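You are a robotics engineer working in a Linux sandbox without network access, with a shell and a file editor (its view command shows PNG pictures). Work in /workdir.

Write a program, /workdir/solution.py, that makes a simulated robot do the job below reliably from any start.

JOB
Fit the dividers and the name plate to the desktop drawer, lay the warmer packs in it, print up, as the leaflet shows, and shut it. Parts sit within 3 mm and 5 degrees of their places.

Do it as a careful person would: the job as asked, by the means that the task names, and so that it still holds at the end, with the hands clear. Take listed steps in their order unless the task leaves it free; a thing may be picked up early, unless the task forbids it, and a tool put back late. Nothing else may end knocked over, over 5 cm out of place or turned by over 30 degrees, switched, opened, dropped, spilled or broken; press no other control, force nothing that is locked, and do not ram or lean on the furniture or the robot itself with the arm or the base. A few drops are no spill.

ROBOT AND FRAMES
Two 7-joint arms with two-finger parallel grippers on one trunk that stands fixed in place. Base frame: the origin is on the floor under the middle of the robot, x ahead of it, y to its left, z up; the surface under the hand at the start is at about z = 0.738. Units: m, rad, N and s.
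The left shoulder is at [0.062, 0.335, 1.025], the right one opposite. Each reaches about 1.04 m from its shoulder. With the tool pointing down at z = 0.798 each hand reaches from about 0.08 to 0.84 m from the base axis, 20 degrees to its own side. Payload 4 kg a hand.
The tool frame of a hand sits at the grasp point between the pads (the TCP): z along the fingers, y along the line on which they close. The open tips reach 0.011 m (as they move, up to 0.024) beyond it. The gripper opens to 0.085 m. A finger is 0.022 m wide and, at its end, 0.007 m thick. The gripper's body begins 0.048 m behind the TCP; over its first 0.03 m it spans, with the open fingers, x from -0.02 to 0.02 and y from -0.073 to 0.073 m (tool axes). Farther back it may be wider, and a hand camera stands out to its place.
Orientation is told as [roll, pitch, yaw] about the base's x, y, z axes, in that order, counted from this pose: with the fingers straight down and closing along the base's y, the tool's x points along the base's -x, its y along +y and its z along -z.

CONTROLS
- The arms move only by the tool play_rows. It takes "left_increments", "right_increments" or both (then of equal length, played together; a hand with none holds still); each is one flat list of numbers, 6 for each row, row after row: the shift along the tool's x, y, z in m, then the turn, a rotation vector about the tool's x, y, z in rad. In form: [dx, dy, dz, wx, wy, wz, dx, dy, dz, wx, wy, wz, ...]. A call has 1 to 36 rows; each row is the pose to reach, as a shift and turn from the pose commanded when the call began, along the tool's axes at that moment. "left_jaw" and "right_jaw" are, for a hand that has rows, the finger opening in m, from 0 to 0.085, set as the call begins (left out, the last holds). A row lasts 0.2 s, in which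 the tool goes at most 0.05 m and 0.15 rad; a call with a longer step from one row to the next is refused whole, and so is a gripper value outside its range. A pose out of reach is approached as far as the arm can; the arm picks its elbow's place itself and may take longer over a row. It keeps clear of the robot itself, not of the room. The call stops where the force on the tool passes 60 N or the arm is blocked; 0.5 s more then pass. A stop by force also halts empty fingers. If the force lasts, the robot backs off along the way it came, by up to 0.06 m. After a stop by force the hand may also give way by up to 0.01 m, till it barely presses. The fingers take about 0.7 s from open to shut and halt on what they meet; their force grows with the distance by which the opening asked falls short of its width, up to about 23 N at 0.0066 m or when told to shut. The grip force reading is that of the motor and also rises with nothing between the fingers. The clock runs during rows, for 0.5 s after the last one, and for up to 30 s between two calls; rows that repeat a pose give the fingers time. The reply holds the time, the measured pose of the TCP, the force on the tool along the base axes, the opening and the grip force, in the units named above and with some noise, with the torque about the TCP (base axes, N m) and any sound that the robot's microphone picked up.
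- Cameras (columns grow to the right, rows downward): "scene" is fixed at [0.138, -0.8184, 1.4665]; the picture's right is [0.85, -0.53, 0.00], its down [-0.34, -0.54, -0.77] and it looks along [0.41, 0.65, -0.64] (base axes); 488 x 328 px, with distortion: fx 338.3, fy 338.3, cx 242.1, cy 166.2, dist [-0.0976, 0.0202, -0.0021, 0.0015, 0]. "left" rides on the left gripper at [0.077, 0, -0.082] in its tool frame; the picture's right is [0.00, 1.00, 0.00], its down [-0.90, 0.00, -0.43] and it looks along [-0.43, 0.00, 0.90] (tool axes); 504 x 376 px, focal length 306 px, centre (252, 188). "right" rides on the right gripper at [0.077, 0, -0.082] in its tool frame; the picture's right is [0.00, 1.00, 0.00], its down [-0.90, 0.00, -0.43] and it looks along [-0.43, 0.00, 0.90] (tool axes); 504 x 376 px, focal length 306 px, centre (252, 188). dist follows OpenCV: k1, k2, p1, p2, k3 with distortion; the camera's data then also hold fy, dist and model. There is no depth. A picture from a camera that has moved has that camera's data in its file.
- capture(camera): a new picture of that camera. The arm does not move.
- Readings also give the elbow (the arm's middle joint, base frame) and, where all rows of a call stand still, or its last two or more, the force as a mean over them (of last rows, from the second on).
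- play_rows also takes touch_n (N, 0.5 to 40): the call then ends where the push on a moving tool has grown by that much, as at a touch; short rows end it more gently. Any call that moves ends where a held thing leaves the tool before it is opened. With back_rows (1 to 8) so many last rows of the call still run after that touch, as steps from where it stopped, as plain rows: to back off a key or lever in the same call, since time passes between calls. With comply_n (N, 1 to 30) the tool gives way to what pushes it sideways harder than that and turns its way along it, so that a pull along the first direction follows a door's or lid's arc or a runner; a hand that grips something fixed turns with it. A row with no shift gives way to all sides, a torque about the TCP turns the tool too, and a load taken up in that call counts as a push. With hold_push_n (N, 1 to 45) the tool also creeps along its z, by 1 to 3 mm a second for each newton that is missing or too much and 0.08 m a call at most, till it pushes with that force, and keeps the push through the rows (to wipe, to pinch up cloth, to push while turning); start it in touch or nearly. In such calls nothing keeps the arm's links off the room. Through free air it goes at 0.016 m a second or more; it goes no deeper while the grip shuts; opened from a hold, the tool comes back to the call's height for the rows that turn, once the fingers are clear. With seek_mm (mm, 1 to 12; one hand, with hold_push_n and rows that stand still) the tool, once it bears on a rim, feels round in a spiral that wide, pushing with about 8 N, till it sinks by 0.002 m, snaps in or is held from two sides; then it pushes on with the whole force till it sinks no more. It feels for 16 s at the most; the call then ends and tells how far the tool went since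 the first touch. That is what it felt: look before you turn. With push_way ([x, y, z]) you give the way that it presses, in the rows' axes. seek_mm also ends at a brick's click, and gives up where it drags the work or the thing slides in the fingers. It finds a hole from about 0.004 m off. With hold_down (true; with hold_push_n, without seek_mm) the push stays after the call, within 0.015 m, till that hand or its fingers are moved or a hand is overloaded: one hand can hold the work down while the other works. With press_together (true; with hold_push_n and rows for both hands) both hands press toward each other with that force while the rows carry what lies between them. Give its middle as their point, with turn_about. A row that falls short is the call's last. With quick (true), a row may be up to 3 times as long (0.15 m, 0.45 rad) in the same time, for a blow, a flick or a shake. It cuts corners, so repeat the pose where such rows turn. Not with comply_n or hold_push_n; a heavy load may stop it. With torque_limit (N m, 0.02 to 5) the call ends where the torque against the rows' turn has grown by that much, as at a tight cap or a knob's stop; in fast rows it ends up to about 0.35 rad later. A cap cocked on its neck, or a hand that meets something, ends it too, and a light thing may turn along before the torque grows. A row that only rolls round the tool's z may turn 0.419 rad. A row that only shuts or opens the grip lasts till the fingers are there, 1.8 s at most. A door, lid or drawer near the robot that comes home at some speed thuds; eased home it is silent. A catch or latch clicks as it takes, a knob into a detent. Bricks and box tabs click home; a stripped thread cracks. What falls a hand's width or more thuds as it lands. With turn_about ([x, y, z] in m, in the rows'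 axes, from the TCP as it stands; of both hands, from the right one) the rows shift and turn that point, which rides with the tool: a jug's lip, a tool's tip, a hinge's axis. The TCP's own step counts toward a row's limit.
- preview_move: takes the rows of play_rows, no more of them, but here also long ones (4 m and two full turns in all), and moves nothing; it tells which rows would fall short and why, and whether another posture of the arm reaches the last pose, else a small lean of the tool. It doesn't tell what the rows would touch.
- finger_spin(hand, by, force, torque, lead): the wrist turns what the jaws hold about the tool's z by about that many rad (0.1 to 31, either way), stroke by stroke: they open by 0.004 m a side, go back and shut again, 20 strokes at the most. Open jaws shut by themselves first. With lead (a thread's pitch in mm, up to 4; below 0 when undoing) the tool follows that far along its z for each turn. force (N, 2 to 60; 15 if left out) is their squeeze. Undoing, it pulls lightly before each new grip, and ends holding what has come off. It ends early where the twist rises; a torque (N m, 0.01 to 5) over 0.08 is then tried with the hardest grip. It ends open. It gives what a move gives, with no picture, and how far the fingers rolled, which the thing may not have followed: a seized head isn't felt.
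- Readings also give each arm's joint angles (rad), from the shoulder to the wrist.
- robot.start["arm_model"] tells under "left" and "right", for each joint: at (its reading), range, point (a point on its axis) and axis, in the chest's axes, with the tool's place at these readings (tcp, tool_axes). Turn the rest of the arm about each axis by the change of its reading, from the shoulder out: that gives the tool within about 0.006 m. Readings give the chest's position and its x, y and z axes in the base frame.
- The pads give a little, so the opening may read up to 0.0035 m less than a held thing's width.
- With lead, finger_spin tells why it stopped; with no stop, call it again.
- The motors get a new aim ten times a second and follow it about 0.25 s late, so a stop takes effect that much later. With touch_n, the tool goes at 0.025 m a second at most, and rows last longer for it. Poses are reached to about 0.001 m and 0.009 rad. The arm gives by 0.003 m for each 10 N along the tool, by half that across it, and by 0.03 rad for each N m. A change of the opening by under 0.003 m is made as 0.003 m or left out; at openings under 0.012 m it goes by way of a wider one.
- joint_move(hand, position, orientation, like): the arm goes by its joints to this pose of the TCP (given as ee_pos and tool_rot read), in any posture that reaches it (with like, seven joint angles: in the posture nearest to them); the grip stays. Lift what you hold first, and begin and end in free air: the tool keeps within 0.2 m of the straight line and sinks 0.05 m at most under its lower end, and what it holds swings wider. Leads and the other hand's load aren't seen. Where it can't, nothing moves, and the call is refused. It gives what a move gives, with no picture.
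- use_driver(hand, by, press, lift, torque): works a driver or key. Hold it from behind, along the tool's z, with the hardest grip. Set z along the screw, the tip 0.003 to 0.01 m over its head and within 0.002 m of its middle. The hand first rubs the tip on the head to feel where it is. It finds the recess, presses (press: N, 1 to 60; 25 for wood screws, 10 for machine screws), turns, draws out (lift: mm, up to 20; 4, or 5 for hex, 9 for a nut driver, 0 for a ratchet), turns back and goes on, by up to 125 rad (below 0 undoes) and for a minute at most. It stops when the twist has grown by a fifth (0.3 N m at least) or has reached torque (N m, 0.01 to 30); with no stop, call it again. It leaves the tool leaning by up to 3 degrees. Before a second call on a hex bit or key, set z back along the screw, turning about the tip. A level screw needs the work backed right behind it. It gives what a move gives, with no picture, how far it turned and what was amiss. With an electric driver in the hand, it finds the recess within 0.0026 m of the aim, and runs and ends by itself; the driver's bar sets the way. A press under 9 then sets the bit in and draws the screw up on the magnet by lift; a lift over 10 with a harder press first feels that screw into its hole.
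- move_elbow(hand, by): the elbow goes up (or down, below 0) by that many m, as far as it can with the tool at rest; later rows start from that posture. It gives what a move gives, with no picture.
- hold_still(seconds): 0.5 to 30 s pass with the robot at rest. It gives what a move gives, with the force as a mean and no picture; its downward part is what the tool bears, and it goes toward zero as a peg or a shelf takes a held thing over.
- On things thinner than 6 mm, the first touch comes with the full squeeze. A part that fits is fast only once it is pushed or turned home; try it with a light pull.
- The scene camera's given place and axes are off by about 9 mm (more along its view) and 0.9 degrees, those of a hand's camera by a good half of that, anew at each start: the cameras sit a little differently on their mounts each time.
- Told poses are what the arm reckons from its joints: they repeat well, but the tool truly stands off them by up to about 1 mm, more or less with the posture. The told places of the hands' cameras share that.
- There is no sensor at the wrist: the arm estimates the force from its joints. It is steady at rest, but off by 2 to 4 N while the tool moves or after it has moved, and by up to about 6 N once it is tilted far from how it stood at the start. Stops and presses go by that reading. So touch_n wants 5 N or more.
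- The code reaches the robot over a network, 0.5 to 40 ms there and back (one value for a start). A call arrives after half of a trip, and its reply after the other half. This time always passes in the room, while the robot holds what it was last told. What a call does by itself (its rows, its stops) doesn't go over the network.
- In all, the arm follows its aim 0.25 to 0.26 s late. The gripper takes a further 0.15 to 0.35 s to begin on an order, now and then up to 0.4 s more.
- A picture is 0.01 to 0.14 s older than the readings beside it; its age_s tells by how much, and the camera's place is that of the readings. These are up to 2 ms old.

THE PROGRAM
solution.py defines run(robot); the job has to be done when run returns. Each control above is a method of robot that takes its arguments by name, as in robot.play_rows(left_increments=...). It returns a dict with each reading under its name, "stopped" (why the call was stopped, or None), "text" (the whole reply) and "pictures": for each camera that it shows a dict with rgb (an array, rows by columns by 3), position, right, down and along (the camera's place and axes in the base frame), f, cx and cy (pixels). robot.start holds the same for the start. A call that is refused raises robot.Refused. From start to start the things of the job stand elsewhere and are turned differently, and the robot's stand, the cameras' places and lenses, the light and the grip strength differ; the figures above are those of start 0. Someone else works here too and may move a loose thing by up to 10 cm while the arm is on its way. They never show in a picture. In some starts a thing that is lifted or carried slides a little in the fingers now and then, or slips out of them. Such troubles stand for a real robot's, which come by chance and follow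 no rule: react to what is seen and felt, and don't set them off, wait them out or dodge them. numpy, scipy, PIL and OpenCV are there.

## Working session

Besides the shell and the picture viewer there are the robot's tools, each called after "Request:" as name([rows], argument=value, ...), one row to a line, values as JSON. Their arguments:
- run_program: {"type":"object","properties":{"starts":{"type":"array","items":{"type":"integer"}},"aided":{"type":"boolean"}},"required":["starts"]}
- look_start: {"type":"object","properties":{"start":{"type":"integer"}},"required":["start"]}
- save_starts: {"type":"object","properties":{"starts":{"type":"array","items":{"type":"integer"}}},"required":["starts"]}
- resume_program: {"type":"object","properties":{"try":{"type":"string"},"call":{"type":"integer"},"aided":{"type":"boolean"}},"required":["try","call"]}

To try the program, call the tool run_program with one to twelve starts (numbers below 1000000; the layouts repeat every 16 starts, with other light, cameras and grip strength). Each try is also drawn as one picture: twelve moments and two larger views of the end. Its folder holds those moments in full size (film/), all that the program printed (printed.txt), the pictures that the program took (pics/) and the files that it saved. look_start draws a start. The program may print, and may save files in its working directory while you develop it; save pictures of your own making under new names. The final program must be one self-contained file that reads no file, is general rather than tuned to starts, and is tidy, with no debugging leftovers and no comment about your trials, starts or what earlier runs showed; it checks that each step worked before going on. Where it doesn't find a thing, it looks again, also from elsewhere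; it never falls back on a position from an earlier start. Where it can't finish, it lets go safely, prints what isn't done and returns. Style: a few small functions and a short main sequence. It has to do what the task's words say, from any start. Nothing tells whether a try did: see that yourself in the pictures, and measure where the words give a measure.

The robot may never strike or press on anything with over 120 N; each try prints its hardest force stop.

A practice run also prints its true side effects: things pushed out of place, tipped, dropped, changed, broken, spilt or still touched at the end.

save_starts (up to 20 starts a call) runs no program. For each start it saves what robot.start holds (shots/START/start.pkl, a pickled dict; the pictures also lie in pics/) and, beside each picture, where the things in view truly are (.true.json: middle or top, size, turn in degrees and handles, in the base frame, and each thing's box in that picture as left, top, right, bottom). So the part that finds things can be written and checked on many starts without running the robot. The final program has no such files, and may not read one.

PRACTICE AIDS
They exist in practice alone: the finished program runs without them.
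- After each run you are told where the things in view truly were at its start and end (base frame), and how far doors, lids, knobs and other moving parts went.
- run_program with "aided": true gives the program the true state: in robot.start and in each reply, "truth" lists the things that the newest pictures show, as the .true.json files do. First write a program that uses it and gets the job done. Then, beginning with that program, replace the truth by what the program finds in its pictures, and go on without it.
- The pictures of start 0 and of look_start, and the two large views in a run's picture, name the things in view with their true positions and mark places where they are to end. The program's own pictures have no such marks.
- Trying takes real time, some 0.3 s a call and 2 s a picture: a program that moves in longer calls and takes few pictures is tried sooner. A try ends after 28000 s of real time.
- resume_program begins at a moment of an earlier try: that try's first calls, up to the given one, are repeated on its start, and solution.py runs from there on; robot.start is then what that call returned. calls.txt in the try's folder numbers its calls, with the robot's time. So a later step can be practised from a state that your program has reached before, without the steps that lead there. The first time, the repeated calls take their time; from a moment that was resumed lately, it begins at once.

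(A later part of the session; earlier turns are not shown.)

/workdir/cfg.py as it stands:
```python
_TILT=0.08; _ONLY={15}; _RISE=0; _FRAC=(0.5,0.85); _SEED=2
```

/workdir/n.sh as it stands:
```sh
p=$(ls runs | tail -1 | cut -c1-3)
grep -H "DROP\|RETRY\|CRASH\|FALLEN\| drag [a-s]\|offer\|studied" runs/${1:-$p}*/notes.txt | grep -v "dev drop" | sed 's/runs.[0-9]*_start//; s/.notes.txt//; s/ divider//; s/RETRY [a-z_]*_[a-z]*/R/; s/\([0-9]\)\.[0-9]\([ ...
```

```bash
cd /workdir && cat src/e_take.py src/f_parts.py
```

```text
# ---------------------------------------------------------------- taking things

# The tool's pose in the thing's frame (hold) and for picking, the thing's pose in its seat, its width between
# the fingers, how far they reach down its sides, and their opening as they come.
Grasp = collections.namedtuple("Grasp", "cost thing hold pick seat width depth opening")
SIDES = [turn(x * PI / 2, y * PI / 2).round() for x, y in ((0, 0), (1, 0), (0, 1), (2, 0), (-1, 0), (0, -1))]
FEEL = 0.009                                    # how far below the top of a flat part the fingers feel for a floor


def upper_side(thing):
    """The middle of the thing's upper side, in its own frame, with z outward."""
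    side = max(SIDES[:1] if thing.shape is PACK else SIDES, key=lambda side: thing.pose[2] @ side[:, 2])
    return side @ shift(z=abs(side[:3, 2]) @ thing.shape.half)


def is_upright(thing):
    return upper_side(thing)[2, 2] == 1


def is_lying(thing):
    return upper_side(thing)[1, 2] != 0


def grips(thing):
    """Where the fingertips may go, from the middle of the thing's upper side. They close along y."""
    if thing.shape is PACK:
        return [shift(x, 0, -depth) for x in span(0.03, 0.015) for depth in (0.014, 0.008)]
    if thing.shape is PLATE:
        return [turn(z=PI / 2), shift(0.018), shift(-0.018)] if is_lying(thing) else [shift(x, 0, -0.0095) for x in span(0.014, 0.014)]
    if is_lying(thing):
        return [shift(x) for x in span(thing.shape.half[0] - 0.015, 0.0135) if abs(x) > 0.05]
    return [shift(x, 0, -0.019) for x in ([0] if thing.shape is LONG else [0.021, -0.021]) if is_upright(thing)]


def twist(arm, tool):
    """How far the wrist is from the middle of its range."""
    return abs(yaw_and_lean(tool)[0] - arm.easy_yaw(tool[:3, 3]))


def can_lift(arm, tool):
    return arm.reaches(tool) and arm.reaches(shift(z=0.08) @ tool) and twist(arm, tool) < 2.7


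def has_room(grasp, obstacles):
    """The fingers must shut on nothing else. Beside a part that lies flat they need some leeway, and go deeper."""
    def is_free(opening, deeper=0.0):
        return not inside(apply(grasp.pick @ shift(z=deeper), hand_points(opening)), obstacles)

    if not (is_free(grasp.opening) and is_free(grasp.width + 0.002)):
        return False
    return not is_lying(grasp.thing) or (
        is_free(1.5 * grasp.opening - 0.5 * grasp.width) and (not is_free(grasp.opening, FEEL) or is_free(grasp.width, FEEL)))


def plan_grasp(arm, thing, seats, obstacles):
    """Chooses how to hold a thing so that the arm reaches both it and one of the seats, leaning as little as can be.

    Gives None if there is no room for the fingers.
    """
    grasps, top = [], upper_side(thing)
    pitches, leans = (span(0.2, 0.1), [0]) if is_lying(thing) else (span(0.6, 0.05), np.arange(0, 0.3, 0.04))
    for grip, flip, pitch in itertools.product(grips(thing), (0, PI), pitches):
        width, depth = 2 * thing.shape.half @ abs(top @ grip)[:3, 1], -grip[2, 3]
        hold = top @ grip @ shift(z=0.011 * abs(np.sin(pitch))) @ turn(y=pitch) @ turn(z=flip) @ DOWN @ shift(z=-tip_reach(width))
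        for lean in leans:
            pick = arm.leant(thing.pose @ hold, (thing.pose @ top @ grip)[:3, 3], lean)
            if can_lift(arm, pick):
                cost = abs(pitch) + 4 * lean + 20 * abs(grip[0, 3]) - 150 * depth + between(hold, np.eye(4))[0, 3]
                grasps += [Grasp(cost + max(1.2, twist(arm, pick), twist(arm, seat @ hold)) - (10 + 50 * is_lying(thing)) * spare,
                                 thing, hold, pick, seat, width, depth, width + spare)
                           for seat in seats or [thing.pose] if can_lift(arm, seat @ hold) for spare in (0.014, 0.008, 0.003)]
                break
    return next((grasp for grasp in sorted(grasps, key=lambda grasp: grasp.cost) if has_room(grasp, obstacles)), None)


def apart(a, b, shape):
    """How far the ends of a shape are from each other in two poses."""
    ends = shape.half * [[1, 0, 0], [-1, 0, 0]]
    return np.linalg.norm(apply(a, ends) - apply(b, ends), axis=1).max()


def close_in(bench, arm, thing, seats, locate):
    """Comes down till just over the thing, measuring it anew on the way. Gives the grasp."""
    low = False
    for _ in range(8):
        grasp, before = plan_grasp(arm, thing, seats, bench.obstacles() + [bench.other(arm).hand]), thing.pose
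        if grasp is None:
            raise NoRoom(f"the fingers cannot get at the {thing.name}")
        hover = grasp.pick @ shift(z=-grasp.depth - (0.012 if low else 0.052))
        arm.travel(hover, 0 if low else bench.height(0.1), jaw=grasp.opening if low else grasp.opening + 0.01)
        locate(bench, arm, thing, arm.look())
        note("located", thing.name, between(before, thing.pose), yaw_and_lean(grasp.pick)[1].round(2), grasp.opening)
        steady = apart(before, thing.pose, thing.shape) < (0.004 if low else 0.015)
        if steady and low:
            return grasp._replace(pick=thing.pose @ between(before, grasp.pick))
        low = steady
    raise Trouble(f"the views of the {thing.name} do not agree")


def take(bench, arm, thing, seats, locate):
    """Grips the thing. Beside a part that lies flat, the fingers first feel for what it lies on. Gives the grasp."""
    grasp = close_in(bench, arm, thing, seats, locate)
    arm.move(grasp.pick @ shift(z=-grasp.depth - 0.006), 0.05)
    deeper, speed = (FEEL, 0.008) if is_lying(thing) else (0, 0.025)
    if not arm.slide(grasp.pick @ shift(z=deeper), speed, touch_n=7):
        note("touch", between(grasp.pick, arm.pose), arm.read("ft_force"))
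        if between(grasp.pick, arm.pose)[2, 3] < -0.4 * grasp.depth:
            raise NoRoom(f"the fingers meet something beside the {thing.name}")
        arm.slide(arm.pose @ shift(z=tip_reach(grasp.opening) - tip_reach(grasp.width)), speed)
    opening = arm.grip(grasp.width - 0.007)
    note("grip", opening, arm.read("grasp_force"), arm.read("ft_force"), between(grasp.pick, arm.pose))
    if not max(grasp.width - 0.004, 0.0012) < opening < grasp.width + 0.003:
        raise Trouble(f"the {thing.name} is not in the fingers")
    sunk = shift(z=between(grasp.pick, arm.pose)[2, 3])
    arm.load = grasp._replace(hold=grasp.hold @ sunk, pick=grasp.pick @ sunk)
    return arm.load


def plan_drag(bench, arm, thing, seats):
    """The shortest drag that brings a thing to where it can be gripped: the tool's pose on it, the move, the opening."""
    top, half, opening = thing.pose @ upper_side(thing), thing.shape.half, min(thing.shape.half[0], 0.04)
    obstacles, frame = bench.obstacles(), bench.drawer.pose
    rim = apply(thing.pose, [half * (x, y, z) for x in span(0.95, 0.05) for y in (-0.85, 0.85) for z in (-0.85, 0.85)])
    rim = np.array([point for point in rim + [0, 0, 0.003] if not inside([point], obstacles)]).reshape(-1, 3)
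    moves = [level(top) @ shift(x, y) @ turn(z=yaw) @ np.linalg.inv(level(top)) for x in span(0.18, 0.015) for y in span(0.048, 0.008)
             for yaw in (0, wrap(2 * (heading(frame) - heading(top))) / 2)]
    moves = sorted((move for move in moves if gap(move @ top, top) > 0.005), key=lambda move: apart(move @ top, top, thing.shape))
    moves = [at_height(pose, top[2, 3]) @ np.linalg.inv(level(top)) for seat in PACK_SEATS for pose in both_ways(bench, seat)
             if thing.shape is PACK and apart(pose, thing.pose, PACK) < 0.03] + moves
    tools = [level(top) @ shift(x, y, tip_reach(opening)) @ turn(z=side) @ DOWN for side in (PI / 2, -PI / 2)
             for x in span(half[0] - opening, 0.015) for y in (0, 0.008, -0.008)]
    tools.sort(key=lambda tool: abs(between(top, tool)[:2, 3]) @ [1, 5] + 0.002 * twist(arm, tool))
    hand = hand_points(opening) - [0, 0, 0.002]

    def passes(points, move):
        return not inside(np.vstack(np.linspace(points, apply(move, points), 12)), obstacles)

    for move in moves:
        there = Thing(thing.name, thing.shape, move @ thing.pose)
        if between(frame, there.pose)[0, 3] > FRONT_X - 0.035 and passes(rim, move):
            grasp = plan_grasp(arm, there, seats, obstacles)
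            if grasp and (thing.shape is PACK or grasp.opening > grasp.width + 0.01):
                for tool in tools:
                    if arm.reaches(tool) and arm.reaches(move @ tool) and passes(apply(tool, hand), move):
                        return tool, move, opening
    raise Trouble(f"the fingers cannot get at the {thing.name}")


def drag_clear(bench, arm, thing, seats):
    """Slides a thing that lies too close to others with the fingertips, spread along it and pressed on its top."""
    tool, move, opening = plan_drag(bench, arm, thing, seats)
    note("drag", thing.name, between(bench.drawer.pose, thing.pose), between(bench.drawer.pose, move @ thing.pose))
    arm.travel(shift(z=0.03) @ tool, bench.height(0.11), jaw=opening)
    arm.slide(shift(z=-0.008) @ tool, 0.012, touch_n=6)
    note("drag touch", between(tool, arm.pose), between(tool, arm.aim), arm.read("ft_force"))
    arm.slide(at_height(move @ tool, arm.aim[2, 3]), 0.015, hold_push_n=6)
    note("dragged", between(move @ tool, arm.pose), arm.read("ft_force"))
    arm.aim = arm.pose
    arm.slide(shift(z=0.04) @ arm.aim)
    thing.pose = move @ thing.pose


def both_ways(bench, seat):
    return [bench.drawer.pose @ seat.pose @ turn(z=swap) for swap in (0, PI)]


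def is_home(bench, thing, seat):
    return is_upright(thing) and min(apart(pose, thing.pose, thing.shape) for pose in both_ways(bench, seat)) < 0.002


# ---------------------------------------------------------------- dividers and name plate

def find_parts(bench):
    arm, tray = bench.left, Thing("tray", FULL_TRAY, None)
    for x, y in ((0.08, 0.35), (0.0, 0.45), (0.2, 0.4)):
        tray.pose = bench.drawer.pose @ shift(x, y, TABLE_Z)
        view = bench.view_drawer(arm, (x - 0.02, y, 0), 0.48)
        share = search(tray, [view], (0.2, 0.15, 0, 0, 0, 0.5), ON_TABLE)
        note("tray", share, tray.pose)
        if share > 0.6:
            bench.place_tray(at_height(tray.pose, bench.height(TABLE_Z)))
            return
    raise Trouble("the divider tray is not to be seen")


def levelled(part):
    return level(part.pose @ upper_side(part)) @ np.linalg.inv(upper_side(part))


def locate_part(bench, arm, part, view):
    others = bench.known()
    if is_lying(part):
        share = search(part, [view], (0, 0, 0.002, 0, 0.01, 0), (0.001,) + FLAT[1:], others)
    else:
        aside, askew = (0.01, 0.2) if bench.other(arm).load else (0.006, 0.03)
        share = search(part, [view], (0, aside, 0, 0, 0, askew), IN_STAND, others)
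        if (abs(part.pose[2, :2]) < (0.0015 / part.shape.half[0], 0.12)).all():
            part.pose = levelled(part)
    note("part", share)
    if share < 0.4:
        raise Trouble(f"the {part.name} is not where it was")


def find_in_stand(bench, arm, part):
    view = arm.look_at(part.pose[:3, 3], 0.15 + 1.4 * part.shape.half[0], heading(bench.tray.pose) + PI, 0.1, bench.height(0.13))
    locate_part(bench, arm, part, view)
    align_ends(part, [view], 0.012, bench.waiting + [bench.tray])


def survey(bench):
    """Views of the whole way from the seats to the stands, always from the same places."""
    bench.right.park()
    return [bench.view_drawer(bench.left, (x, y, 0), 0.4, slant=slant)
            for x, y, slant in ((-0.04, -0.02, -0.3), (-0.02, 0.16, 0), (0.02, 0.3, 0))]


def find_change(bench, part, views):
    """The likeliest pose of a part that has come to lie anywhere since the survey before it was picked."""
    half, known, finds = part.shape.half, bench.known(), []
    guesses = [Thing(part.name, part.shape, part.pose)]
    for view, earlier in zip(views, bench.surveyed):
        view.keep_changes(earlier, bench.height(0))
    for side, floor in itertools.product(SIDES[:3 if part.shape is PLATE else 2], (TABLE_Z + 0.003, 0, WALL_TOP / 2, WALL_TOP)):
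        axes = abs(side[:3, :3])
        guesses.append(Thing(part.name, part.shape, bench.drawer.pose @ shift(0.04, 0.15, floor + axes[2] @ half) @ side))
        search(guesses[-1], views, np.r_[(0.24, 0.4, 0) @ axes, 1.8 * axes[2]], FIXED)
    for found in guesses:
        search(found, views, (0.6 * half[0], 0.012, 0.012, 0.9, 0.02 / half[0], 0.02 / half[0]), TUMBLED)
        align_ends(found, views, 0.6 * half[0], known)
        share = fit(found, views, TUMBLED, known, (2.5, 1.5))
        shown = [len(outline(view, found, known)[0]) / len(part.shape.points) for view in views]
        fresh = np.dot(shown, [scan(found, view, found.pose[None], 0, known)[0] for view in views]) / (sum(shown) + 0.1)
        is_another = any(thing.shape is part.shape and gap(thing.pose, found.pose) < 0.008 for thing in known)
        if not is_another and apply(found.pose, part.shape.points)[:, 2].min() > bench.height(TABLE_Z - 0.005):
            finds.append((share + fresh, found.pose))
    merit, pose = max(finds, key=lambda find: find[0], default=(0, None))
    note("change", merit)
    return pose if merit > 1.1 else part.pose


def study_part(bench, part):
    """Measures a part that may lie any way, from several sides. Shadows run beside its edges, so it tries many fits."""
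    views, known = bench.look_round(bench.left, part, 0.22 + part.shape.half[0]), bench.known()
    trials, finds = [(part.pose @ shift(0, y) @ turn(x=roll), TUMBLED) for y in span(0.004, 0.004) for roll in span(0.3, 0.3)], []
    if is_lying(part):
        trials += [(at_height(levelled(part), bench.height(floor) + part.shape.half[1]), FLAT) for floor in FLOORS]
    for (pose, freedom), z in itertools.product(trials, span(0.008, 0.004)):
        part.pose = pose @ shift(z=z)
        finds.append((fit(part, views, freedom, known, (2.5, 1.5)) + 0.08 * (freedom is FLAT), part.pose, freedom))
    _, part.pose, freedom = max(finds, key=lambda find: find[0])
    align_ends(part, views, 0.012, known)
    note("way up", np.array([sum(likeness(part, pose, view, known) for view in views) for pose in (part.pose, part.pose @ turn(x=PI))]))
    part.pose = max((part.pose, part.pose @ turn(x=PI)),
                    key=lambda pose: sum(likeness(part, pose, view, known) for view in views) + 0.02 * pose[2, 2])
    share = fit(part, views, freedom, known, [1.5])
    note("FALLEN", part.name, share, between(bench.drawer.pose, part.pose))
    if share < 0.7:
        raise Trouble(f"the {part.name} is not to be seen")


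def find_fallen(bench, part):
    """Seeks a lost part: in its stand, wherever the scene has changed, and else where it was last."""
    views, tray = survey(bench), Thing("tray", TRAY, bench.tray.pose)
    if search(tray, views, (0.01, 0.01, 0, 0, 0, 0.04), SLIDING, bench.known()) > 0.5:
        bench.place_tray(tray.pose)
    stood = Thing(part.name, part.shape, bench.tray.pose @ STANDS[-1 - len(bench.waiting)].pose)
    in_stand = search(stood, views, (0.02, 0.003, 0.003, 0.15, 0.05, 0.03), TUMBLED, bench.known()) > 0.78
    part.pose = stood.pose if in_stand else find_change(bench, part, views)
    study_part(bench, part)


def plan_handover(bench, giver, taker, seats):
    """Where to hold out a part so that the other hand can take it from its upper edge."""
    part, hold, hand = giver.load.thing, giver.load.hold, giver.hand
    poses = [shift(x, y, bench.height(0.2)) @ turn(z=yaw) @ turn(x=roll) for x in (0.5, 0.44) for y in (0, 0.1, -0.1)
             for yaw in span(PI, PI / 12) for roll in (0.75, -0.75, 0.45, -0.45)]
    offers = []
    for pose in poses:
        hand.pose = pose @ hold
        if hand.pose[2, 2] < 0 and hand.pose[1, 2] < -0.3 and can_lift(giver, hand.pose):
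            grasp = plan_grasp(taker, Thing(part.name, part.shape, pose), seats, [hand])
            if grasp:
                bent_back = max(0.3, -hand.pose[0, 2], -grasp.pick[0, 2])
                offers.append((grasp.cost + max(1.2, twist(giver, hand.pose)) + hand.pose[1, 2] + 5 * bent_back, pose))
    if not offers:
        raise Trouble(f"the {part.name} cannot be handed over")
    return min(offers, key=lambda offer: offer[0])[1]


def hand_over(bench, giver, taker, seat):
    """A part that lay flat is held by its edges; the other hand takes it by its faces, so that it can be fitted."""
    giver.rise(bench.height(0.13), speed=0.12)
    giver.park(0.12)
    look_over(bench, taker)
    slide_drawer(bench, TRAVEL)
    taker.park()
    part, hold = giver.load.thing, giver.load.hold
    giver.move(plan_handover(bench, giver, taker, both_ways(bench, seat)) @ hold, 0.12)
    part.pose = giver.pose @ np.linalg.inv(hold)
    note("offer", part.pose, giver.read("joint angles"))
    grasp = take(bench, taker, part, both_ways(bench, seat), locate_part)
    taker.load = grasp._replace(pick=grasp.seat @ grasp.hold)
    giver.release(giver.load.width + 0.012)
    giver.slide(giver.aim @ shift(z=-0.07))
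    giver.park()
    taker.park(0.12)


def pick_part(bench, part, seat):
    """Gets the part upright into one hand, which it gives."""
    arm, seats = bench.left, both_ways(bench, seat) if is_upright(part) else []
    try:
        take(bench, arm, part, seats, locate_part)
    except NoRoom:
        drag_clear(bench, arm, part, seats)
        raise
    arm.slide(shift(z=0.025) @ arm.aim)
    if seats:
        return arm
    if is_lying(part):
        hand_over(bench, arm, bench.right, seat)
        return bench.right
    tipped = bench.tray.pose @ shift(-0.1) @ turn(y=-0.5) @ turn(z=PI / 2) @ DOWN           # put back so, it comes to lie flat
    lowest = apply(tipped @ np.linalg.inv(arm.load.hold), part.shape.points)[:, 2].min()
    arm.load = arm.load._replace(pick=shift(z=bench.height(TABLE_Z + TRAY_FLOOR) - lowest) @ tipped)
    raise Trouble(f"the {part.name} is the wrong way up")


def watch(bench, arm, seat):
    """Sets the arm's camera where it sees the seat from the front and from its own side."""
    distance, yaw = (0.3, 0.6) if seat.shape is PLATE else (0.39, 1.05)
    point = apply(bench.drawer.pose @ seat.pose, (0, 0, 0.03))
    with contextlib.suppress(OutOfReach):
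        arm.travel(viewpoint(point, distance, heading(bench.drawer.pose) - arm.sign * yaw, 0.85), bench.height(0.2), jaw=WIDE)


class Watcher:
    """The camera of an arm at rest, with its place made to agree with the drawer's pose as the other arm sees it."""

    def __init__(self, bench, arm, part):
        self.first, seen = arm.look(), Thing("drawer", bench.drawer.shape, bench.drawer.pose)
        share = fit(seen, [self.first], (0.002, 0.002, 0.002, 0.003, 0.003, 0.004), bench.contents() + [part], (6, 4, 2.5, 1.5))
        note("side", share, between(bench.drawer.pose, seen.pose))
        self.correction = bench.drawer.pose @ np.linalg.inv(seen.pose)
        self.first.told = self.correction @ self.first.told

    def look(self):
        view = self.first.arm.look()
        view.told = self.correction @ view.told
        return view


def insert(bench, arm, part, seat, hold):
    """Lowers the held part into its guides. If an end catches, which tilts the part, it lifts it and aims anew."""
    entry, clear_of_front, leeway = (0.021, 0.005, 0.002) if part.shape is PLATE else (0.034, 0, 0.005)
    along, checked, released = 0.0, 0.02, -0.001
    for across in (0, 0, 0.0012, -0.0012, 0.002, -0.002):
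        arm.move(bench.drawer.pose @ shift(-clear_of_front, 0, entry + 0.028) @ seat @ hold, 0.08)
        part.pose = p0 = arm.pose @ np.linalg.inv(hold)
        own = arm.look()
        measure_drawer(bench, [own], [part])
        things, watcher = [bench.drawer] + bench.contents(), Watcher(bench, bench.other(arm), part)
        search(part, [own, watcher.first], (0, 0, 0.01, 0, 0.15, 0), (0,) + IN_HAND[1:], things)
        align_ends(part, [own, watcher.first], 0.01, things)
        share = fit(part, [own, watcher.first], IN_HAND, things, [1.5])
        note("in hand", share, between(p0, part.pose))
        if share < 0.6:
            raise Trouble(f"the {part.name} is not to be seen in the fingers")
        hold, goal = between(part.pose, arm.pose), bench.drawer.pose @ seat
        if part.shape is PLATE:                 # the fingers end on the drawer's front; it slides down the rest of the way
            checked = released = FRONT_TOP + 0.0003 - apply(seat @ hold, hand_points(0.003))[:, 2].min()
        free = all(arm.slide(goal @ shift(along, across, z) @ hold, 0.02, touch_n=10) for z in (entry + 0.004, checked))
        part.pose = meant = arm.pose @ np.linalg.inv(hold)
        share = search(part, [watcher.look()], (0, 0, 0.012, 0, 0.2, 0), (0.0005, 0.0005, 0.005, 0, 0.05, 0), things)
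        slip = to_six(between(meant, part.pose))
        note("entered", share, between(meant, part.pose), between(goal @ shift(along, across, checked), meant), arm.read("ft_force"))
        if free and share > 0.6 and slip[2] + abs(slip[4]) * part.shape.half[0] < leeway:
            arm.slide(shift(z=released - checked) @ at_height(arm.pose, arm.aim[2, 3]), 0.015, touch_n=10)
            note("down", between(goal, arm.pose @ np.linalg.inv(hold)), arm.read("ft_force"))
            return watcher
        note("RETRY insert")
        hold, along = between(part.pose, arm.pose), along + 0.0008 * np.sign(slip[4])
        arm.slide(shift(z=0.02) @ arm.aim)
    raise Trouble(f"the {part.name} does not go into its guides")


def is_seated(bench, part, goal, view):
    part.pose = goal
    if part.shape is PLATE:
        note("SEATED", part.name, read_name(view, goal))
        return read_name(view, goal) > LEGIBLE
    share = fit(part, [view], IN_SEAT, [bench.drawer] + bench.contents(), (2.5, 1.5))
    note("SEATED", part.name, share, between(goal, part.pose))
    return share > 0.62 and apart(goal, part.pose, part.shape) < 0.003


def fit_part(bench, seat):
    """Takes the next part from its stand with one hand and seats it, while the other hand's camera watches."""
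    if bench.loose:
        part = bench.loose
        look_over(bench, bench.right)
        slide_drawer(bench, TRAVEL)
        if part.shape is PLATE:
            watch(bench, bench.right, seat)
            if read_name(bench.right.look(), bench.drawer.pose @ seat.pose) > LEGIBLE:
                return bench.tick_off(seat)
        find_fallen(bench, part)
        if is_home(bench, part, seat):
            return bench.tick_off(seat)
    else:
        slide_drawer(bench, TRAVEL)
        bench.surveyed = survey(bench)
        part = bench.loose = bench.waiting.pop(0)
        find_in_stand(bench, bench.left, part)
    arm = pick_part(bench, part, seat)
    grasp = arm.load
    watch(bench, bench.other(arm), seat)
    arm.travel(shift(z=0.07) @ grasp.seat @ grasp.hold, (grasp.seat @ grasp.hold)[2, 3] + 0.08, speed=0.12)
    place = between(bench.drawer.pose, grasp.seat)
    watcher = insert(bench, arm, part, place, grasp.hold)
    arm.release(0.015)
    arm.slide(shift(z=0.05) @ arm.aim)
    views = [arm.look(), watcher.look()]
    measure_drawer(bench, views, [Thing(part.name, part.shape, bench.drawer.pose @ place)])
    if not is_seated(bench, part, bench.drawer.pose @ place, views[1]):
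        raise Trouble(f"the {part.name} does not sit in its place")
    return bench.tick_off(seat)


def press_home(bench, arm, x, y, z):
    """Presses down on a point of the drawer's frame with shut fingers. Gives how much too high they stay."""
    tool = bench.drawer.pose @ shift(x, y, z + tip_reach(0)) @ turn(z=PI) @ DOWN
    arm.travel(shift(z=0.025) @ tool, bench.height(0.09), jaw=0)
    for push in (8, 25):
        arm.slide(shift(z=-0.0004 * push) @ tool, 0.012, touch_n=push)
        high = arm.pose[2, 3] - tool[2, 3]
        note("press", high, arm.read("ft_force"))
        if high < 0.002:
            break
    arm.slide(shift(z=0.03) @ tool)
    return high


def press_dividers(bench):
    """Fingers that brush a divider can draw it up, so all are pressed down where they cross."""
    for y in GUIDES_Y[::-1]:
        arm = bench.left if apply(bench.drawer.pose, (0, y, 0))[1] > -0.1 else bench.right
        bench.other(arm).park()
        if press_home(bench, arm, 0, y, 0.032) > 0.003:
            raise Trouble("a divider does not go down")
```

```bash
cd /workdir && cat src/g_packs.py src/z_main.py src/dev.py src/dev2.py
```

```text
# ---------------------------------------------------------------- packs

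def stray_packs(bench, view):
    """The packs in the view that are not laid yet."""
    def is_laid(pack):
        return any(np.linalg.norm(view.project(pack.pose[:3, 3]) - view.project(laid.pose[:3, 3])) < 20
                   for laid in bench.contents() if laid.name == pack.name)

    return [pack for pack in find_packs(view, bench.height(0.012)) if not is_laid(pack)]


def study_pack(bench, arm, pack):
    """Measures a pack that may lie any way, from several sides."""
    views = bench.look_round(arm, pack, 0.26)
    spots = np.stack(np.meshgrid(span(0.04, 0.003), span(0.04, 0.003), span(0.045, 0.003) + 0.04), -1)
    spots = apply(at_height(level(pack.pose), bench.height(0)), spots.reshape(len(spots), -1, 3))
    purple = sum(cv2.remap(diamonds(view, bench.height(0.02)), np.float32(view.project(spots)), None, cv2.INTER_LINEAR)
                   for view in views)
    pack.pose = shift(*spots.reshape(-1, 3)[purple.argmax()]) @ shift(z=-DIAMOND[2])
    share = search(pack, views, (0.005, 0.005, 0.003, 0.6, 0.6, PI / 2), TUMBLED)
    note("studied", share, between(bench.drawer.pose, pack.pose))
    if share < 0.5:
        raise Trouble(f"the {pack.name} is not where it was")
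    read_print(pack, max(views, key=lambda view: fit(pack, [view], FIXED, (), [1.5])))


def seek_pack(bench, name, seats):
    """Looks round for a loose pack of this kind; after a mishap, first for the one that was being handled."""
    arm, lost = bench.right, bench.loose
    spots = [(0.07, -0.33), (0.1, -0.5), (0.05, -0.15), (0.25, -0.35), (-0.08, -0.35), (0.0, 0.05)]
    if lost:
        spots.insert(0, between(bench.drawer.pose, lost.pose)[:2, 3])
    for x, y in spots:
        seen = stray_packs(bench, bench.view_drawer(arm, (x, y, 0), 0.42))
        wanted = sorted((pack for pack in seen if pack.name == name),
                        key=lambda pack: gap(pack.pose, lost.pose if lost else shift(2, -0.3)))
        note("packs", name, len(wanted), len(seen))
        for pack in wanted:
            bench.loose, bench.packs = pack, [other for other in seen if other is not pack]
            if lost:
                study_pack(bench, arm, pack)
            if lost or pack is wanted[-1] or plan_grasp(arm, pack, seats, bench.obstacles()):
                return pack
    raise Trouble(f"no {name} is to be seen")


def locate_pack(bench, arm, pack, view):
    """Measures a pack from close by, or from farther off if glare hides its print or it has been moved."""
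    start, expected = arm.aim, pack.pose
    share = search(pack, [view], (0.015, 0.015, 0.012, 0, 0, 0.15), LYING)
    note("pack share", share)
    if share > 0.7:
        read_print(pack, view)
    else:
        pack.pose, opening = expected, arm.read("opening")
        study_pack(bench, arm, pack)
        arm.travel(start, bench.height(0.11), jaw=opening)
    if pack.pose[2, 2] > np.cos(0.06):
        pack.pose = level(pack.pose)


def carry_pack(bench, arm, pack, seat):
    grasp = take(bench, arm, pack, both_ways(bench, seat), locate_pack)
    arm.slide(shift(z=0.025) @ arm.aim)
    arm.travel(shift(z=0.062) @ grasp.seat @ grasp.hold, (grasp.seat @ grasp.hold)[2, 3] + 0.07, speed=0.15)
    pack.pose = p0 = arm.pose @ np.linalg.inv(grasp.hold)
    share = search(pack, [arm.look()], (0.015, 0.002, 0.012, 0.2, 0.4, 0), (0.005, 0.001, 0.005, 0.03, 0.05, 0.005))
    note("pack in hand", share, between(p0, pack.pose))
    if share < 0.7:
        raise Trouble(f"the {pack.name} is not to be seen in the fingers")
    hold = between(pack.pose @ turn(x=-to_six(between(p0, pack.pose))[3]), arm.pose)
    tool = grasp.seat @ hold
    arm.move(shift(z=0.058) @ tool, 0.05)
    arm.slide(tool, 0.025, touch_n=8)
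    note("pack down", between(tool, arm.pose), arm.read("ft_force"))
    if arm.pose[2, 3] > tool[2, 3] + 0.012:
        raise Trouble(f"the {pack.name} does not go into its cell")
    note("open", arm.release(0.058), arm.read("ft_force"))
    arm.slide(shift(z=0.018) @ arm.aim, 0.03)
    arm.grip(0.052)
    arm.slide(shift(z=0.05) @ arm.aim, 0.08)


def miss_in_cell(bench, seat, view):
    """How far the pack on the floor of a cell lies from its place; None if the view does not tell."""
    place = bench.drawer.pose @ seat.pose
    pack = Thing("pack", PACK, place)
    share = search(pack, [view], (0.008, 0.016, 0, 0, 0, 0.15), SLIDING, [bench.drawer])
    read_print(pack, view)
    note("LAID", pack.name, share, between(place, pack.pose))
    if share > 0.7 and pack.name == seat.name:
        return max(gap(place, pack.pose), 0.035 * abs(between(place, pack.pose)[1, 0]))
    return None


def lay_pack(bench, name):
    arm, free = bench.right, [seat for seat in PACK_SEATS if seat.name == name and seat not in bench.fitted]
    bench.left.park()
    if bench.loose:
        look_over(bench, arm)
    slide_drawer(bench, TRAVEL)
    pack = seek_pack(bench, name, both_ways(bench, free[0]))
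    seat = min(free, key=lambda seat: min(gap(bench.drawer.pose @ seat.pose, pack.pose), 0.05))
    if is_home(bench, pack, seat):
        return bench.tick_off(seat)
    try:
        carry_pack(bench, arm, pack, seat)
        pack.pose = bench.drawer.pose @ seat.pose
    except NoRoom:
        if gap(pack.pose, shift(*arm.shoulder)) > max(ARM_LENGTH - 0.03, gap(pack.pose, shift(*bench.left.shoulder))):
            arm.park()
            arm = bench.left
        drag_clear(bench, arm, pack, [])
    miss = miss_in_cell(bench, seat, look_over(bench, arm, [pack]))
    if miss is None:
        miss = miss_in_cell(bench, seat, bench.view_drawer(arm, seat.pose[:3, 3], 0.25, slant=0.3))
    if miss is None or miss > 0.0024:
        raise Trouble(f"a {name} does not lie in its place")
    return bench.tick_off(seat)


def check_packs(bench):
    """Lays anew any pack that has been shifted since it was laid."""
    bench.left.park()
    view = look_over(bench, bench.right)
    for seat in [seat for seat in PACK_SEATS if (miss_in_cell(bench, seat, view) or 0) > 0.0026 and seat in bench.fitted]:
        bench.fitted.remove(seat)
    for seat in PACK_SEATS:
        while seat not in bench.fitted:
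            bench.loose = bench.loose or Thing(seat.name, PACK, bench.drawer.pose @ seat.pose)
            lay_pack(bench, seat.name)


# ---------------------------------------------------------------- the job

def get_ready(bench):
    bench.left.unwind()
    bench.right.unwind()
    bench.left.park()
    by_right = calibrate_on_drawer(bench, bench.right, [find_drawer(bench)])
    bench.right.park()
    correction = calibrate_on_drawer(bench, bench.left, []) @ np.linalg.inv(by_right)
    bench.right.base, bench.right.aim = correction @ bench.right.base, correction @ bench.right.aim
    find_parts(bench)


def check_cells(bench):
    bench.drawer.shape, bench.fitted = DIVIDED_DRAWER, []
    bench.left.park()
    look_over(bench, bench.right)


def let_go(bench):
    """Puts back whatever a hand still holds, and lifts the hands clear."""
    for arm in (bench.left, bench.right):
        with contextlib.suppress(Trouble):
            if arm.load:
                arm.slide(shift(z=0.02) @ arm.pose)
                arm.travel(shift(z=0.03) @ arm.load.pick, bench.height(0.12), speed=0.12)
                arm.slide(arm.load.pick, 0.02, touch_n=8)
        if bench.drawer.pose is not None and arm.pose[2, 3] < bench.height(0.12):
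            arm.aim = arm.pose
            arm.release(max(arm.read("opening") + 0.003, 0.016))
            arm.slide(arm.pose @ shift(z=-0.03), 0.03, touch_n=25)
            arm.slide(at_height(arm.pose, max(arm.pose[2, 3], bench.height(0.12))), 0.1)
        with contextlib.suppress(Trouble):
            arm.park()


def persist(bench, step, *details):
    """Does a step; after a mishap it lets go and begins the step anew."""
    for tries_left in range(7, -1, -1):
        try:
            return step(bench, *details)
        except Trouble as trouble:
            note("RETRY", step.__name__, trouble)
            let_go(bench)
            if not tries_left:
                raise


def run(robot):
    bench = Bench(robot)
    steps = ([("find the drawer and its parts", get_ready)]
             + [(f"fit the {seat.name}", fit_part, seat) for seat in DIVIDER_SEATS]
             + [("measure the cells", check_cells)]
             + [(f"lay a {seat.name}", lay_pack, seat.name) for seat in PACK_SEATS]
             + [("fit the name plate", fit_part, PLATE_SEAT), ("check the packs", check_packs),
                ("press the dividers home", press_dividers), ("shut the drawer", slide_drawer, 0.0)])
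    try:
        while steps:
            persist(bench, *steps[0][1:])
            steps.pop(0)
    except Trouble as trouble:
        print(f"Stopped: {trouble}. Not done: {', '.join(step[0] for step in steps)}.")
        if bench.loose:
            arm = bench.left if steps[0][1] is fit_part else bench.right
            bench.other(arm).park()
            arm.grip(WIDE)
            bench.look_round(arm, bench.loose, 0.36)

# ---- development wrapper
import pickle as _pk, time as _tm, traceback as _tb, sys as _sys
class _Rec:
    def __init__(s, robot):
        s._r = robot; s.start = robot.start; s.Refused = robot.Refused; s.log = [('start', {}, dict(robot.start), '')]
    def __getattr__(s, n):
        f = getattr(s._r, n)
        def call(**kw):
            r = f(**kw)
            s.log.append((n, kw, dict(r), '>'.join(x.name for x in _tb.extract_stack()[:-1] if x.filename == _sys._getframe().f_code.co_filename)))
            return r
        return call
_run = run
def run(robot):
    global _REC
    _REC = _Rec(robot)
    try: _run(_REC)
    finally: _pk.dump(_REC.log, open('log.pkl', 'wb'))
def note(*a):
    def f(x):
        if isinstance(x, np.ndarray) and x.shape == (4, 4): return '[' + ' '.join('%.1f' % v for v in to_six(x) * 1000) + ']'
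        if isinstance(x, np.ndarray): return '(' + ' '.join('%.3g' % v for v in x.ravel()) + ')'
        return '%.4g' % x if isinstance(x, (float, np.floating)) else str(x)
    s = '%d ' % len(_REC.log) + ' '.join(f(x) for x in a)
    open('notes.txt', 'a').write(s + '\n')

_run2 = run
def run(robot):
    try: _run2(robot)
    except Exception as e: note('CRASH', repr(e), '>'.join(x.name for x in _tb.extract_tb(e.__traceback__)), _tb.extract_tb(e.__traceback__)[-1].lineno)

_FITS = []
_look = Arm.look
def _look2(self):
    v = _look(self); v.call = len(_REC.log) - 1
    return v
Arm.look = _look2
def _sh(t):
    n = [k for k, v in globals().items() if v is t.shape and k.isupper()]
    return (t.name, n[0] if n else None, None if t.pose is None else t.pose.copy())
_depth = [0]
def _wrapfit(name):
    f = globals()[name]
    def g(thing, views, *a, **k):
        before = _sh(thing); _depth[0] += 1; t0 = _tm.process_time()
        try: share = f(thing, views, *a, **k)
        finally: _depth[0] -= 1
        if not _depth[0]:
            n = 2 if name == 'search' else 1
            _FITS.append(dict(at=len(_REC.log), kind=name, before=before, after=thing.pose.copy(), share=share, args=a[:n],
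                              others=[_sh(t) for t in (a[n] if len(a) > n else k.get('others', ()))], secs=_tm.process_time() - t0,
                              views=[(v.call, v.arm.base @ v.told, v.arm.mount.copy()) for v in views], by=_sys._getframe(1).f_code.co_name))
        return share
    globals()[name] = g
_wrapfit('fit'); _wrapfit('search')
_run3 = run
def run(robot):
    try: _run3(robot)
    finally: _pk.dump(_FITS, open('fits.pkl', 'wb'))

_SEATS = DIVIDER_SEATS + PACK_SEATS + [PLATE_SEAT]
def _enc(x):
    if isinstance(x, Thing):
        return ('seat', _SEATS.index(x)) if x in _SEATS else ('thing', x.name, _sh(x)[1], _enc(x.pose))
    if isinstance(x, View): return ('view', getattr(x, 'run', None), x.call)
    if isinstance(x, Grasp): return ('grasp', _enc(list(x)))
    if isinstance(x, np.ndarray): return ('np', x.tolist())
    if isinstance(x, list): return [_enc(v) for v in x]
    if isinstance(x, (Arm, Bench)): return {k: _enc(v) for k, v in vars(x).items() if k not in ('robot', 'readings')}
    return x.item() if isinstance(x, np.generic) else x
def _dec(x, old=None):
    if isinstance(x, list): return [_dec(v) for v in x]
    if isinstance(x, dict):
        for k, v in x.items(): setattr(old, k, _dec(v, getattr(old, k, None)))
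        return old
    if isinstance(x, tuple) and x[0] == 'grasp': return Grasp(*_dec(x[1]))
    if isinstance(x, tuple) and x[0] == 'view':
        import base64, zlib
        v = View(_pk.loads(zlib.decompress(base64.b64decode(x[3]))), _BENCH[0].left, {}); v.run, v.call = x[1:3]; return v
    if isinstance(x, tuple): return _SEATS[x[1]] if x[0] == 'seat' else np.array(x[1]) if x[0] == 'np' else Thing(x[1], globals()[x[2]], _dec(x[3]))
    return x
_BENCH = []; _STEP = [0]; _RESUME = None; _nest = [0]
def _snap(bench, kind):
    rd = {k: v for k, v in bench.left.readings.items() if k not in ('pictures', 'truth', 'text')}
    open('snaps.txt', 'a').write(repr((len(_REC.log) - 1, kind, _STEP[0], _enc(bench), {k: np.asarray(v).tolist() for k, v in rd.items()})) + '\n')
_persist, _let_go = persist, let_go
def let_go(bench):
    _snap(bench, 'let_go'); _let_go(bench)
def persist(bench, step, *d):
    _STEP[0] += not _nest[0]
    if _RESUME and _STEP[0] < _RESUME[2]: return
    if _RESUME and _STEP[0] >= _RESUME[2] + _RESUME[5]: return
    if _RESUME and _STEP[0] == _RESUME[2] and not _nest[0]:
        _BENCH[:] = [bench]; _dec(_RESUME[3], bench)
        for a in (bench.left, bench.right): a.load = a.load and a.load._replace(thing=bench.loose)
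        for a in (bench.left, bench.right): note('calibrated', a.side, 1, a.mount, bench.drawer.pose)
        if _RESUME[1] == 'let_go': let_go(bench)
    def w(bench, *d):
        _snap(bench, 'step'); return step(bench, *d)
    w.__name__ = step.__name__; _nest[0] += 1
    try: return _persist(bench, w, *d)
    finally: _nest[0] -= 1
_run4 = run
def run(robot):
    if _RESUME:
        for k, v in _RESUME[4].items(): robot.start.setdefault(k, v)
    _run4(robot)
```

```bash
cd /workdir && echo "_TILT=0.08; _ONLY={15}; _RISE=0; _FRAC=(0.5,0.85); _SEED=1" > cfg.py; python rs.py 040_start68 386 3 ex9.py cfg.py; cat rs.py
```

```text
import sys,subprocess,os
# rs.py RUN CALL [nsteps] [experiment]
S=[eval(l) for l in open(f'runs/{sys.argv[1]}/snaps.txt')]
if len(sys.argv)<3: print([s[:3] for s in S]); sys.exit()
s=[s for s in S if s[0]==int(sys.argv[2])][0]
import pickle,zlib,base64
if s[3].get('surveyed'):
    r=s[3]['surveyed'][0][1] or sys.argv[1]; log=pickle.load(open(f'runs/{r}/log.pkl','rb'))
    s[3]['surveyed']=[('view',r,v[2],base64.b64encode(zlib.compress(pickle.dumps(log[v[2]][2]['pictures']['left']))).decode()) for v in s[3]['surveyed']]
os.system('cat src/[a-z]_*.py %s src/dev.py src/dev2.py > solution.py'%' '.join(sys.argv[4:]))
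open('solution.py','a').write('\n_RESUME = %r\n'%(s+(int(sys.argv[3]) if len(sys.argv)>3 else 1,),))
if int(sys.argv[1][:3])<43 and s[2]==16: open('solution.py','a').write('_RESUME = _RESUME[:2] + (15,) + _RESUME[3:]\n')
```

Request:
resume_program(try="040_start68", call=386, aided=true)

```text
start 68: the program ran to its end; ended at 1057 s after 179 calls; force stops 0; side effects: none; picture: runs/046_start68/film.png
truly, at the start (base frame, m): long divider middle [0.541, 0.336, 0.762], turned 17.0 degrees; short divider middle [0.454, 0.347, 0.762], turned 17.0 degrees; short divider middle [0.444, 0.38, 0.762], turned 17.0 degrees; short divider middle [0.434, 0.414, 0.762], turned 17.0 degrees; name plate middle [0.583, 0.442, 0.764], turned -73.0 degrees; foot warmer pack middle [0.508, -0.24, 0.756], turned -71.0 degrees; foot warmer pack middle [0.62, -0.299, 0.756], turned -72.0 degrees; foot warmer pack middle [0.709, -0.274, 0.756], turned 109.0 degrees; foot warmer pack middle [0.773, -0.165, 0.756], turned -70.0 degrees; hand warmer pack middle [0.532, -0.324, 0.756], turned -78.0 degrees; hand warmer pack middle [0.596, -0.215, 0.756], turned 104.0 degrees; hand warmer pack middle [0.685, -0.19, 0.756], turned -77.0 degrees; hand warmer pack middle [0.797, -0.249, 0.756], turned -76.0 degrees; desktop drawer middle [0.503, 0.062, 0.768], slid to 0.1827 (shut 0.0, open 0.2); warmer tray middle [0.653, -0.245, 0.745], turned -74.0 degrees; desktop drawer unit middle [0.719, 0.117, 0.776], turned -76.0 degrees
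truly, at the end (base frame, m): long divider middle [0.521, 0.066, 0.773], turned -76.0 degrees; short divider middle [0.498, 0.154, 0.773], turned 14.0 degrees; short divider middle [0.52, 0.066, 0.773], turned 14.0 degrees; short divider middle [0.543, -0.021, 0.773], turned 14.0 degrees; name plate middle [0.437, -0.079, 0.784], turned 104.0 degrees; foot warmer pack middle [0.601, -0.053, 0.767], turned -76.0 degrees; foot warmer pack middle [0.578, 0.035, 0.767], turned -76.0 degrees; foot warmer pack middle [0.556, 0.123, 0.767], turned 104.0 degrees; foot warmer pack middle [0.533, 0.21, 0.767], turned -76.0 degrees; hand warmer pack middle [0.506, -0.076, 0.767], turned -76.0 degrees; hand warmer pack middle [0.484, 0.011, 0.767], turned 104.0 degrees; hand warmer pack middle [0.463, 0.098, 0.767], turned -76.0 degrees; hand warmer pack middle [0.44, 0.187, 0.767], turned -76.0 degrees; desktop drawer middle [0.486, 0.057, 0.768], slid to 0.2 (shut 0.0, open 0.2); desktop drawer unit middle [0.719, 0.117, 0.776], turned -76.0 degrees; warmer tray middle [0.653, -0.245, 0.745], turned -74.0 degrees
truly, parts that move: desktop drawer slides from 0 (shut) to 200 (open) mm: 182.7 at the start, 182.7 to 200 on the way, 200 at the end
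```

```bash
cd /workdir && sh n.sh; ls runs | tail -1
```

```text
68:23 DROP travel 0.76
68:45 FALLEN name plate 0.9898 [-58 19 29 -1438 -1010 1290]
68:53 R the name plate is not in the fingers
68:77 FALLEN name plate 0.9898 [-58 22 29 -1422 -1011 1264]
68:93 offer [499 99 957 -87 -644 2810] (-0.316 0.826 -0.363 1.57 -0.822 1.31 -0.846)
68:142 studied 1 [-46 30 10 10 2 -26]
68:142 R the fingers cannot get at the hand warmer pack
68:156 studied 1 [-46 30 9 4 -8 -25]
68:156 drag hand warmer pack [-46 30 9 4 -8 -25] [-48 45 9 4 -8 0]
046_start68
```

```bash
cd /workdir && cut -c1-170 runs/046_start68/notes.txt | sed -n 1,75p
```

```text
1 calibrated left 1 [2.6 5.8 -7.6 7.3 -9.7 -5.0] [521.0 67.5 757.3 0.0 0.0 248.1]
1 calibrated right 1 [-1.2 -4.2 1.7 -4.2 -12.0 2.2] [521.0 67.5 757.3 0.0 0.0 248.1]
11 part 0.9694
14 part 0.9806
14 located name plate [0.0 0.2 0.0 0.0 0.0 -10.1] (0 0 0) 0.017
16 part 1
16 located name plate [-0.0 0.2 -0.1 0.0 0.0 2.3] (0 0 0) 0.017
19 grip 0.0028 (27.9) (-0.2 0.9 2.2) [-0.3 -0.2 -0.2 2.0 2.0 3.1]
23 DROP travel 0.76
24 RETRY fit_part dev drop
29 measure drawer right (0.881 0.829) [0.1 -0.1 0.0 0.0 0.0 0.3] [0.1 -0.1 0.1 0.0 0.0 0.4]
29 opening 0.2
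39 change 1.609
45 way up (2.21 2.54)
45 FALLEN name plate 0.9898 [-58.4 19.8 29.4 -1438.6 -1010.4 1290.0]
48 part 1
48 located name plate [0.2 -0.0 -0.1 -0.0 3.4 0.0] (-0.23 -0.05 -0) 0.074
50 part 0.8992
50 located name plate [-0.4 0.2 -0.1 -1.0 0.4 0.1] (-0.23 -0.05 -0) 0.074
53 grip 0.0524 (5.6) (-0.6 -2.1 11.1) [1.1 2.2 4.2 2.2 3.2 3.2]
53 RETRY fit_part the name plate is not in the fingers
62 measure drawer right (0.866 0.82) [-0.2 0.0 -0.2 0.0 0.0 0.4] [-0.2 0.0 -0.2 0.0 0.0 0.2]
62 opening 0.2
71 change 1.624
77 way up (2.52 2.2)
77 FALLEN name plate 0.9898 [-58.7 22.5 29.1 -1422.0 -1011.3 1264.2]
80 part 1
80 located name plate [0.2 -0.0 -0.1 -0.1 6.6 0.1] (-0.21 -0.04 -0) 0.074
82 part 0.8555
82 located name plate [-0.3 0.1 0.2 -1.1 1.0 0.1] (-0.21 -0.04 -0) 0.074
85 grip 0.06 (26.5) (0.2 4.2 7.9) [1.1 -2.5 6.6 11.9 2.5 -7.5]
91 measure drawer right (0.924 0.874) [-0.1 -0.4 0.1 0.0 0.0 -0.8] [-0.1 -0.4 0.1 0.0 0.0 -0.8]
91 opening 0.2
93 offer [499.9 99.8 957.0 -87.9 -644.2 2810.9] (-0.316 0.826 -0.363 1.57 -0.822 1.31 -0.846)
95 part 0.88
95 located name plate [0.0 2.5 0.2 3.3 -0.1 2.2] (0.43 -0.12 0) 0.017
97 part 0.8679
97 located name plate [0.0 -0.6 -0.1 -25.4 -0.2 -1.8] (0.43 -0.12 0) 0.017
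100 grip 0.0032 (27.9) (-2 -1.6 0.2) [-0.1 0.3 -1.1 2.2 -4.9 -1.5]
119 measure drawer right (0.808 0.751) [-0.2 0.2 0.4 0.0 0.0 2.6] [-0.1 0.2 0.4 0.0 0.0 2.7]
120 side 0.7748 [-0.6 -0.9 0.7 -4.7 -6.0 -0.9]
120 in hand 0.9622 [-0.8 0.3 3.5 0.7 6.0 2.2]
123 entered 0.973 [-0.0 -0.0 0.1 -0.0 -5.5 -0.0] [0.3 0.0 0.0 0.7 2.0 2.6] (-0.7 -0.4 0.1)
124 down [0.3 0.1 20.9 0.7 4.0 2.6] (-0.7 -0.3 0.1)
128 measure drawer right (0.808 0.756) [0.1 0.0 -0.4 0.0 0.0 -1.2] [0.1 0.0 -0.3 0.0 0.0 -1.2]
128 SEATED name plate 0.7146
132 measure drawer right (0.902 0.854) [-0.1 -0.0 -0.2 0.0 0.0 -1.4] [-0.1 -0.0 -0.2 0.0 0.0 -1.4]
132 opening 0.2
132 LAID foot warmer pack 1 [-0.3 0.8 -0.0 0.0 0.0 -1.7]
132 LAID foot warmer pack 1 [0.6 0.4 -0.0 -0.0 -0.0 -3141.5]
132 LAID foot warmer pack 1 [0.4 -0.2 -0.0 0.0 0.0 -7.8]
132 LAID foot warmer pack 1 [0.4 -0.1 -0.0 0.0 0.0 -5.1]
132 LAID hand warmer pack 1 [0.8 1.1 -0.0 0.0 0.0 0.8]
132 LAID hand warmer pack 1 [2.1 -14.6 -0.0 0.0 0.0 -24.2]
132 LAID hand warmer pack 1 [0.2 -0.1 -0.0 -0.0 -0.0 -3135.2]
132 LAID hand warmer pack 1 [0.0 -0.1 -0.0 0.0 0.0 -0.3]
134 measure drawer right (0.909 0.859) [0.0 0.0 -0.0 0.0 0.0 0.0] [0.1 0.0 -0.0 0.0 0.0 0.0]
134 opening 0.2
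136 packs hand warmer pack 2 2
142 studied 1 [-46.3 30.8 10.6 10.8 2.1 -26.0]
142 RETRY check_packs the fingers cannot get at the hand warmer pack
146 measure drawer right (0.908 0.858) [0.0 0.1 0.3 0.0 0.0 -0.3] [0.0 0.1 0.3 0.0 0.0 -0.3]
146 opening 0.2
146 LAID foot warmer pack 1 [-0.3 0.8 -0.0 0.0 0.0 2.3]
146 LAID foot warmer pack 1 [0.6 0.4 -0.0 0.0 0.0 3137.0]
146 LAID foot warmer pack 1 [0.4 -0.2 -0.0 0.0 0.0 -6.4]
146 LAID foot warmer pack 1 [0.4 -0.1 -0.0 0.0 0.0 -7.9]
146 LAID hand warmer pack 1 [0.8 1.1 -0.0 0.0 0.0 5.0]
146 LAID hand warmer pack 1 [2.0 -14.5 -0.0 0.0 0.0 -27.1]
146 LAID hand warmer pack 1 [0.1 -0.1 -0.0 0.0 0.0 3135.9]
146 LAID hand warmer pack 1 [-0.0 -0.1 -0.0 0.0 0.0 -0.3]
148 measure drawer right (0.913 0.864) [0.4 0.1 0.4 0.0 0.0 0.4] [0.4 0.1 0.4 0.0 0.0 0.4]
148 opening 0.2
150 packs hand warmer pack 1 1
156 studied 1 [-46.8 30.6 9.8 4.6 -8.2 -25.9]
```

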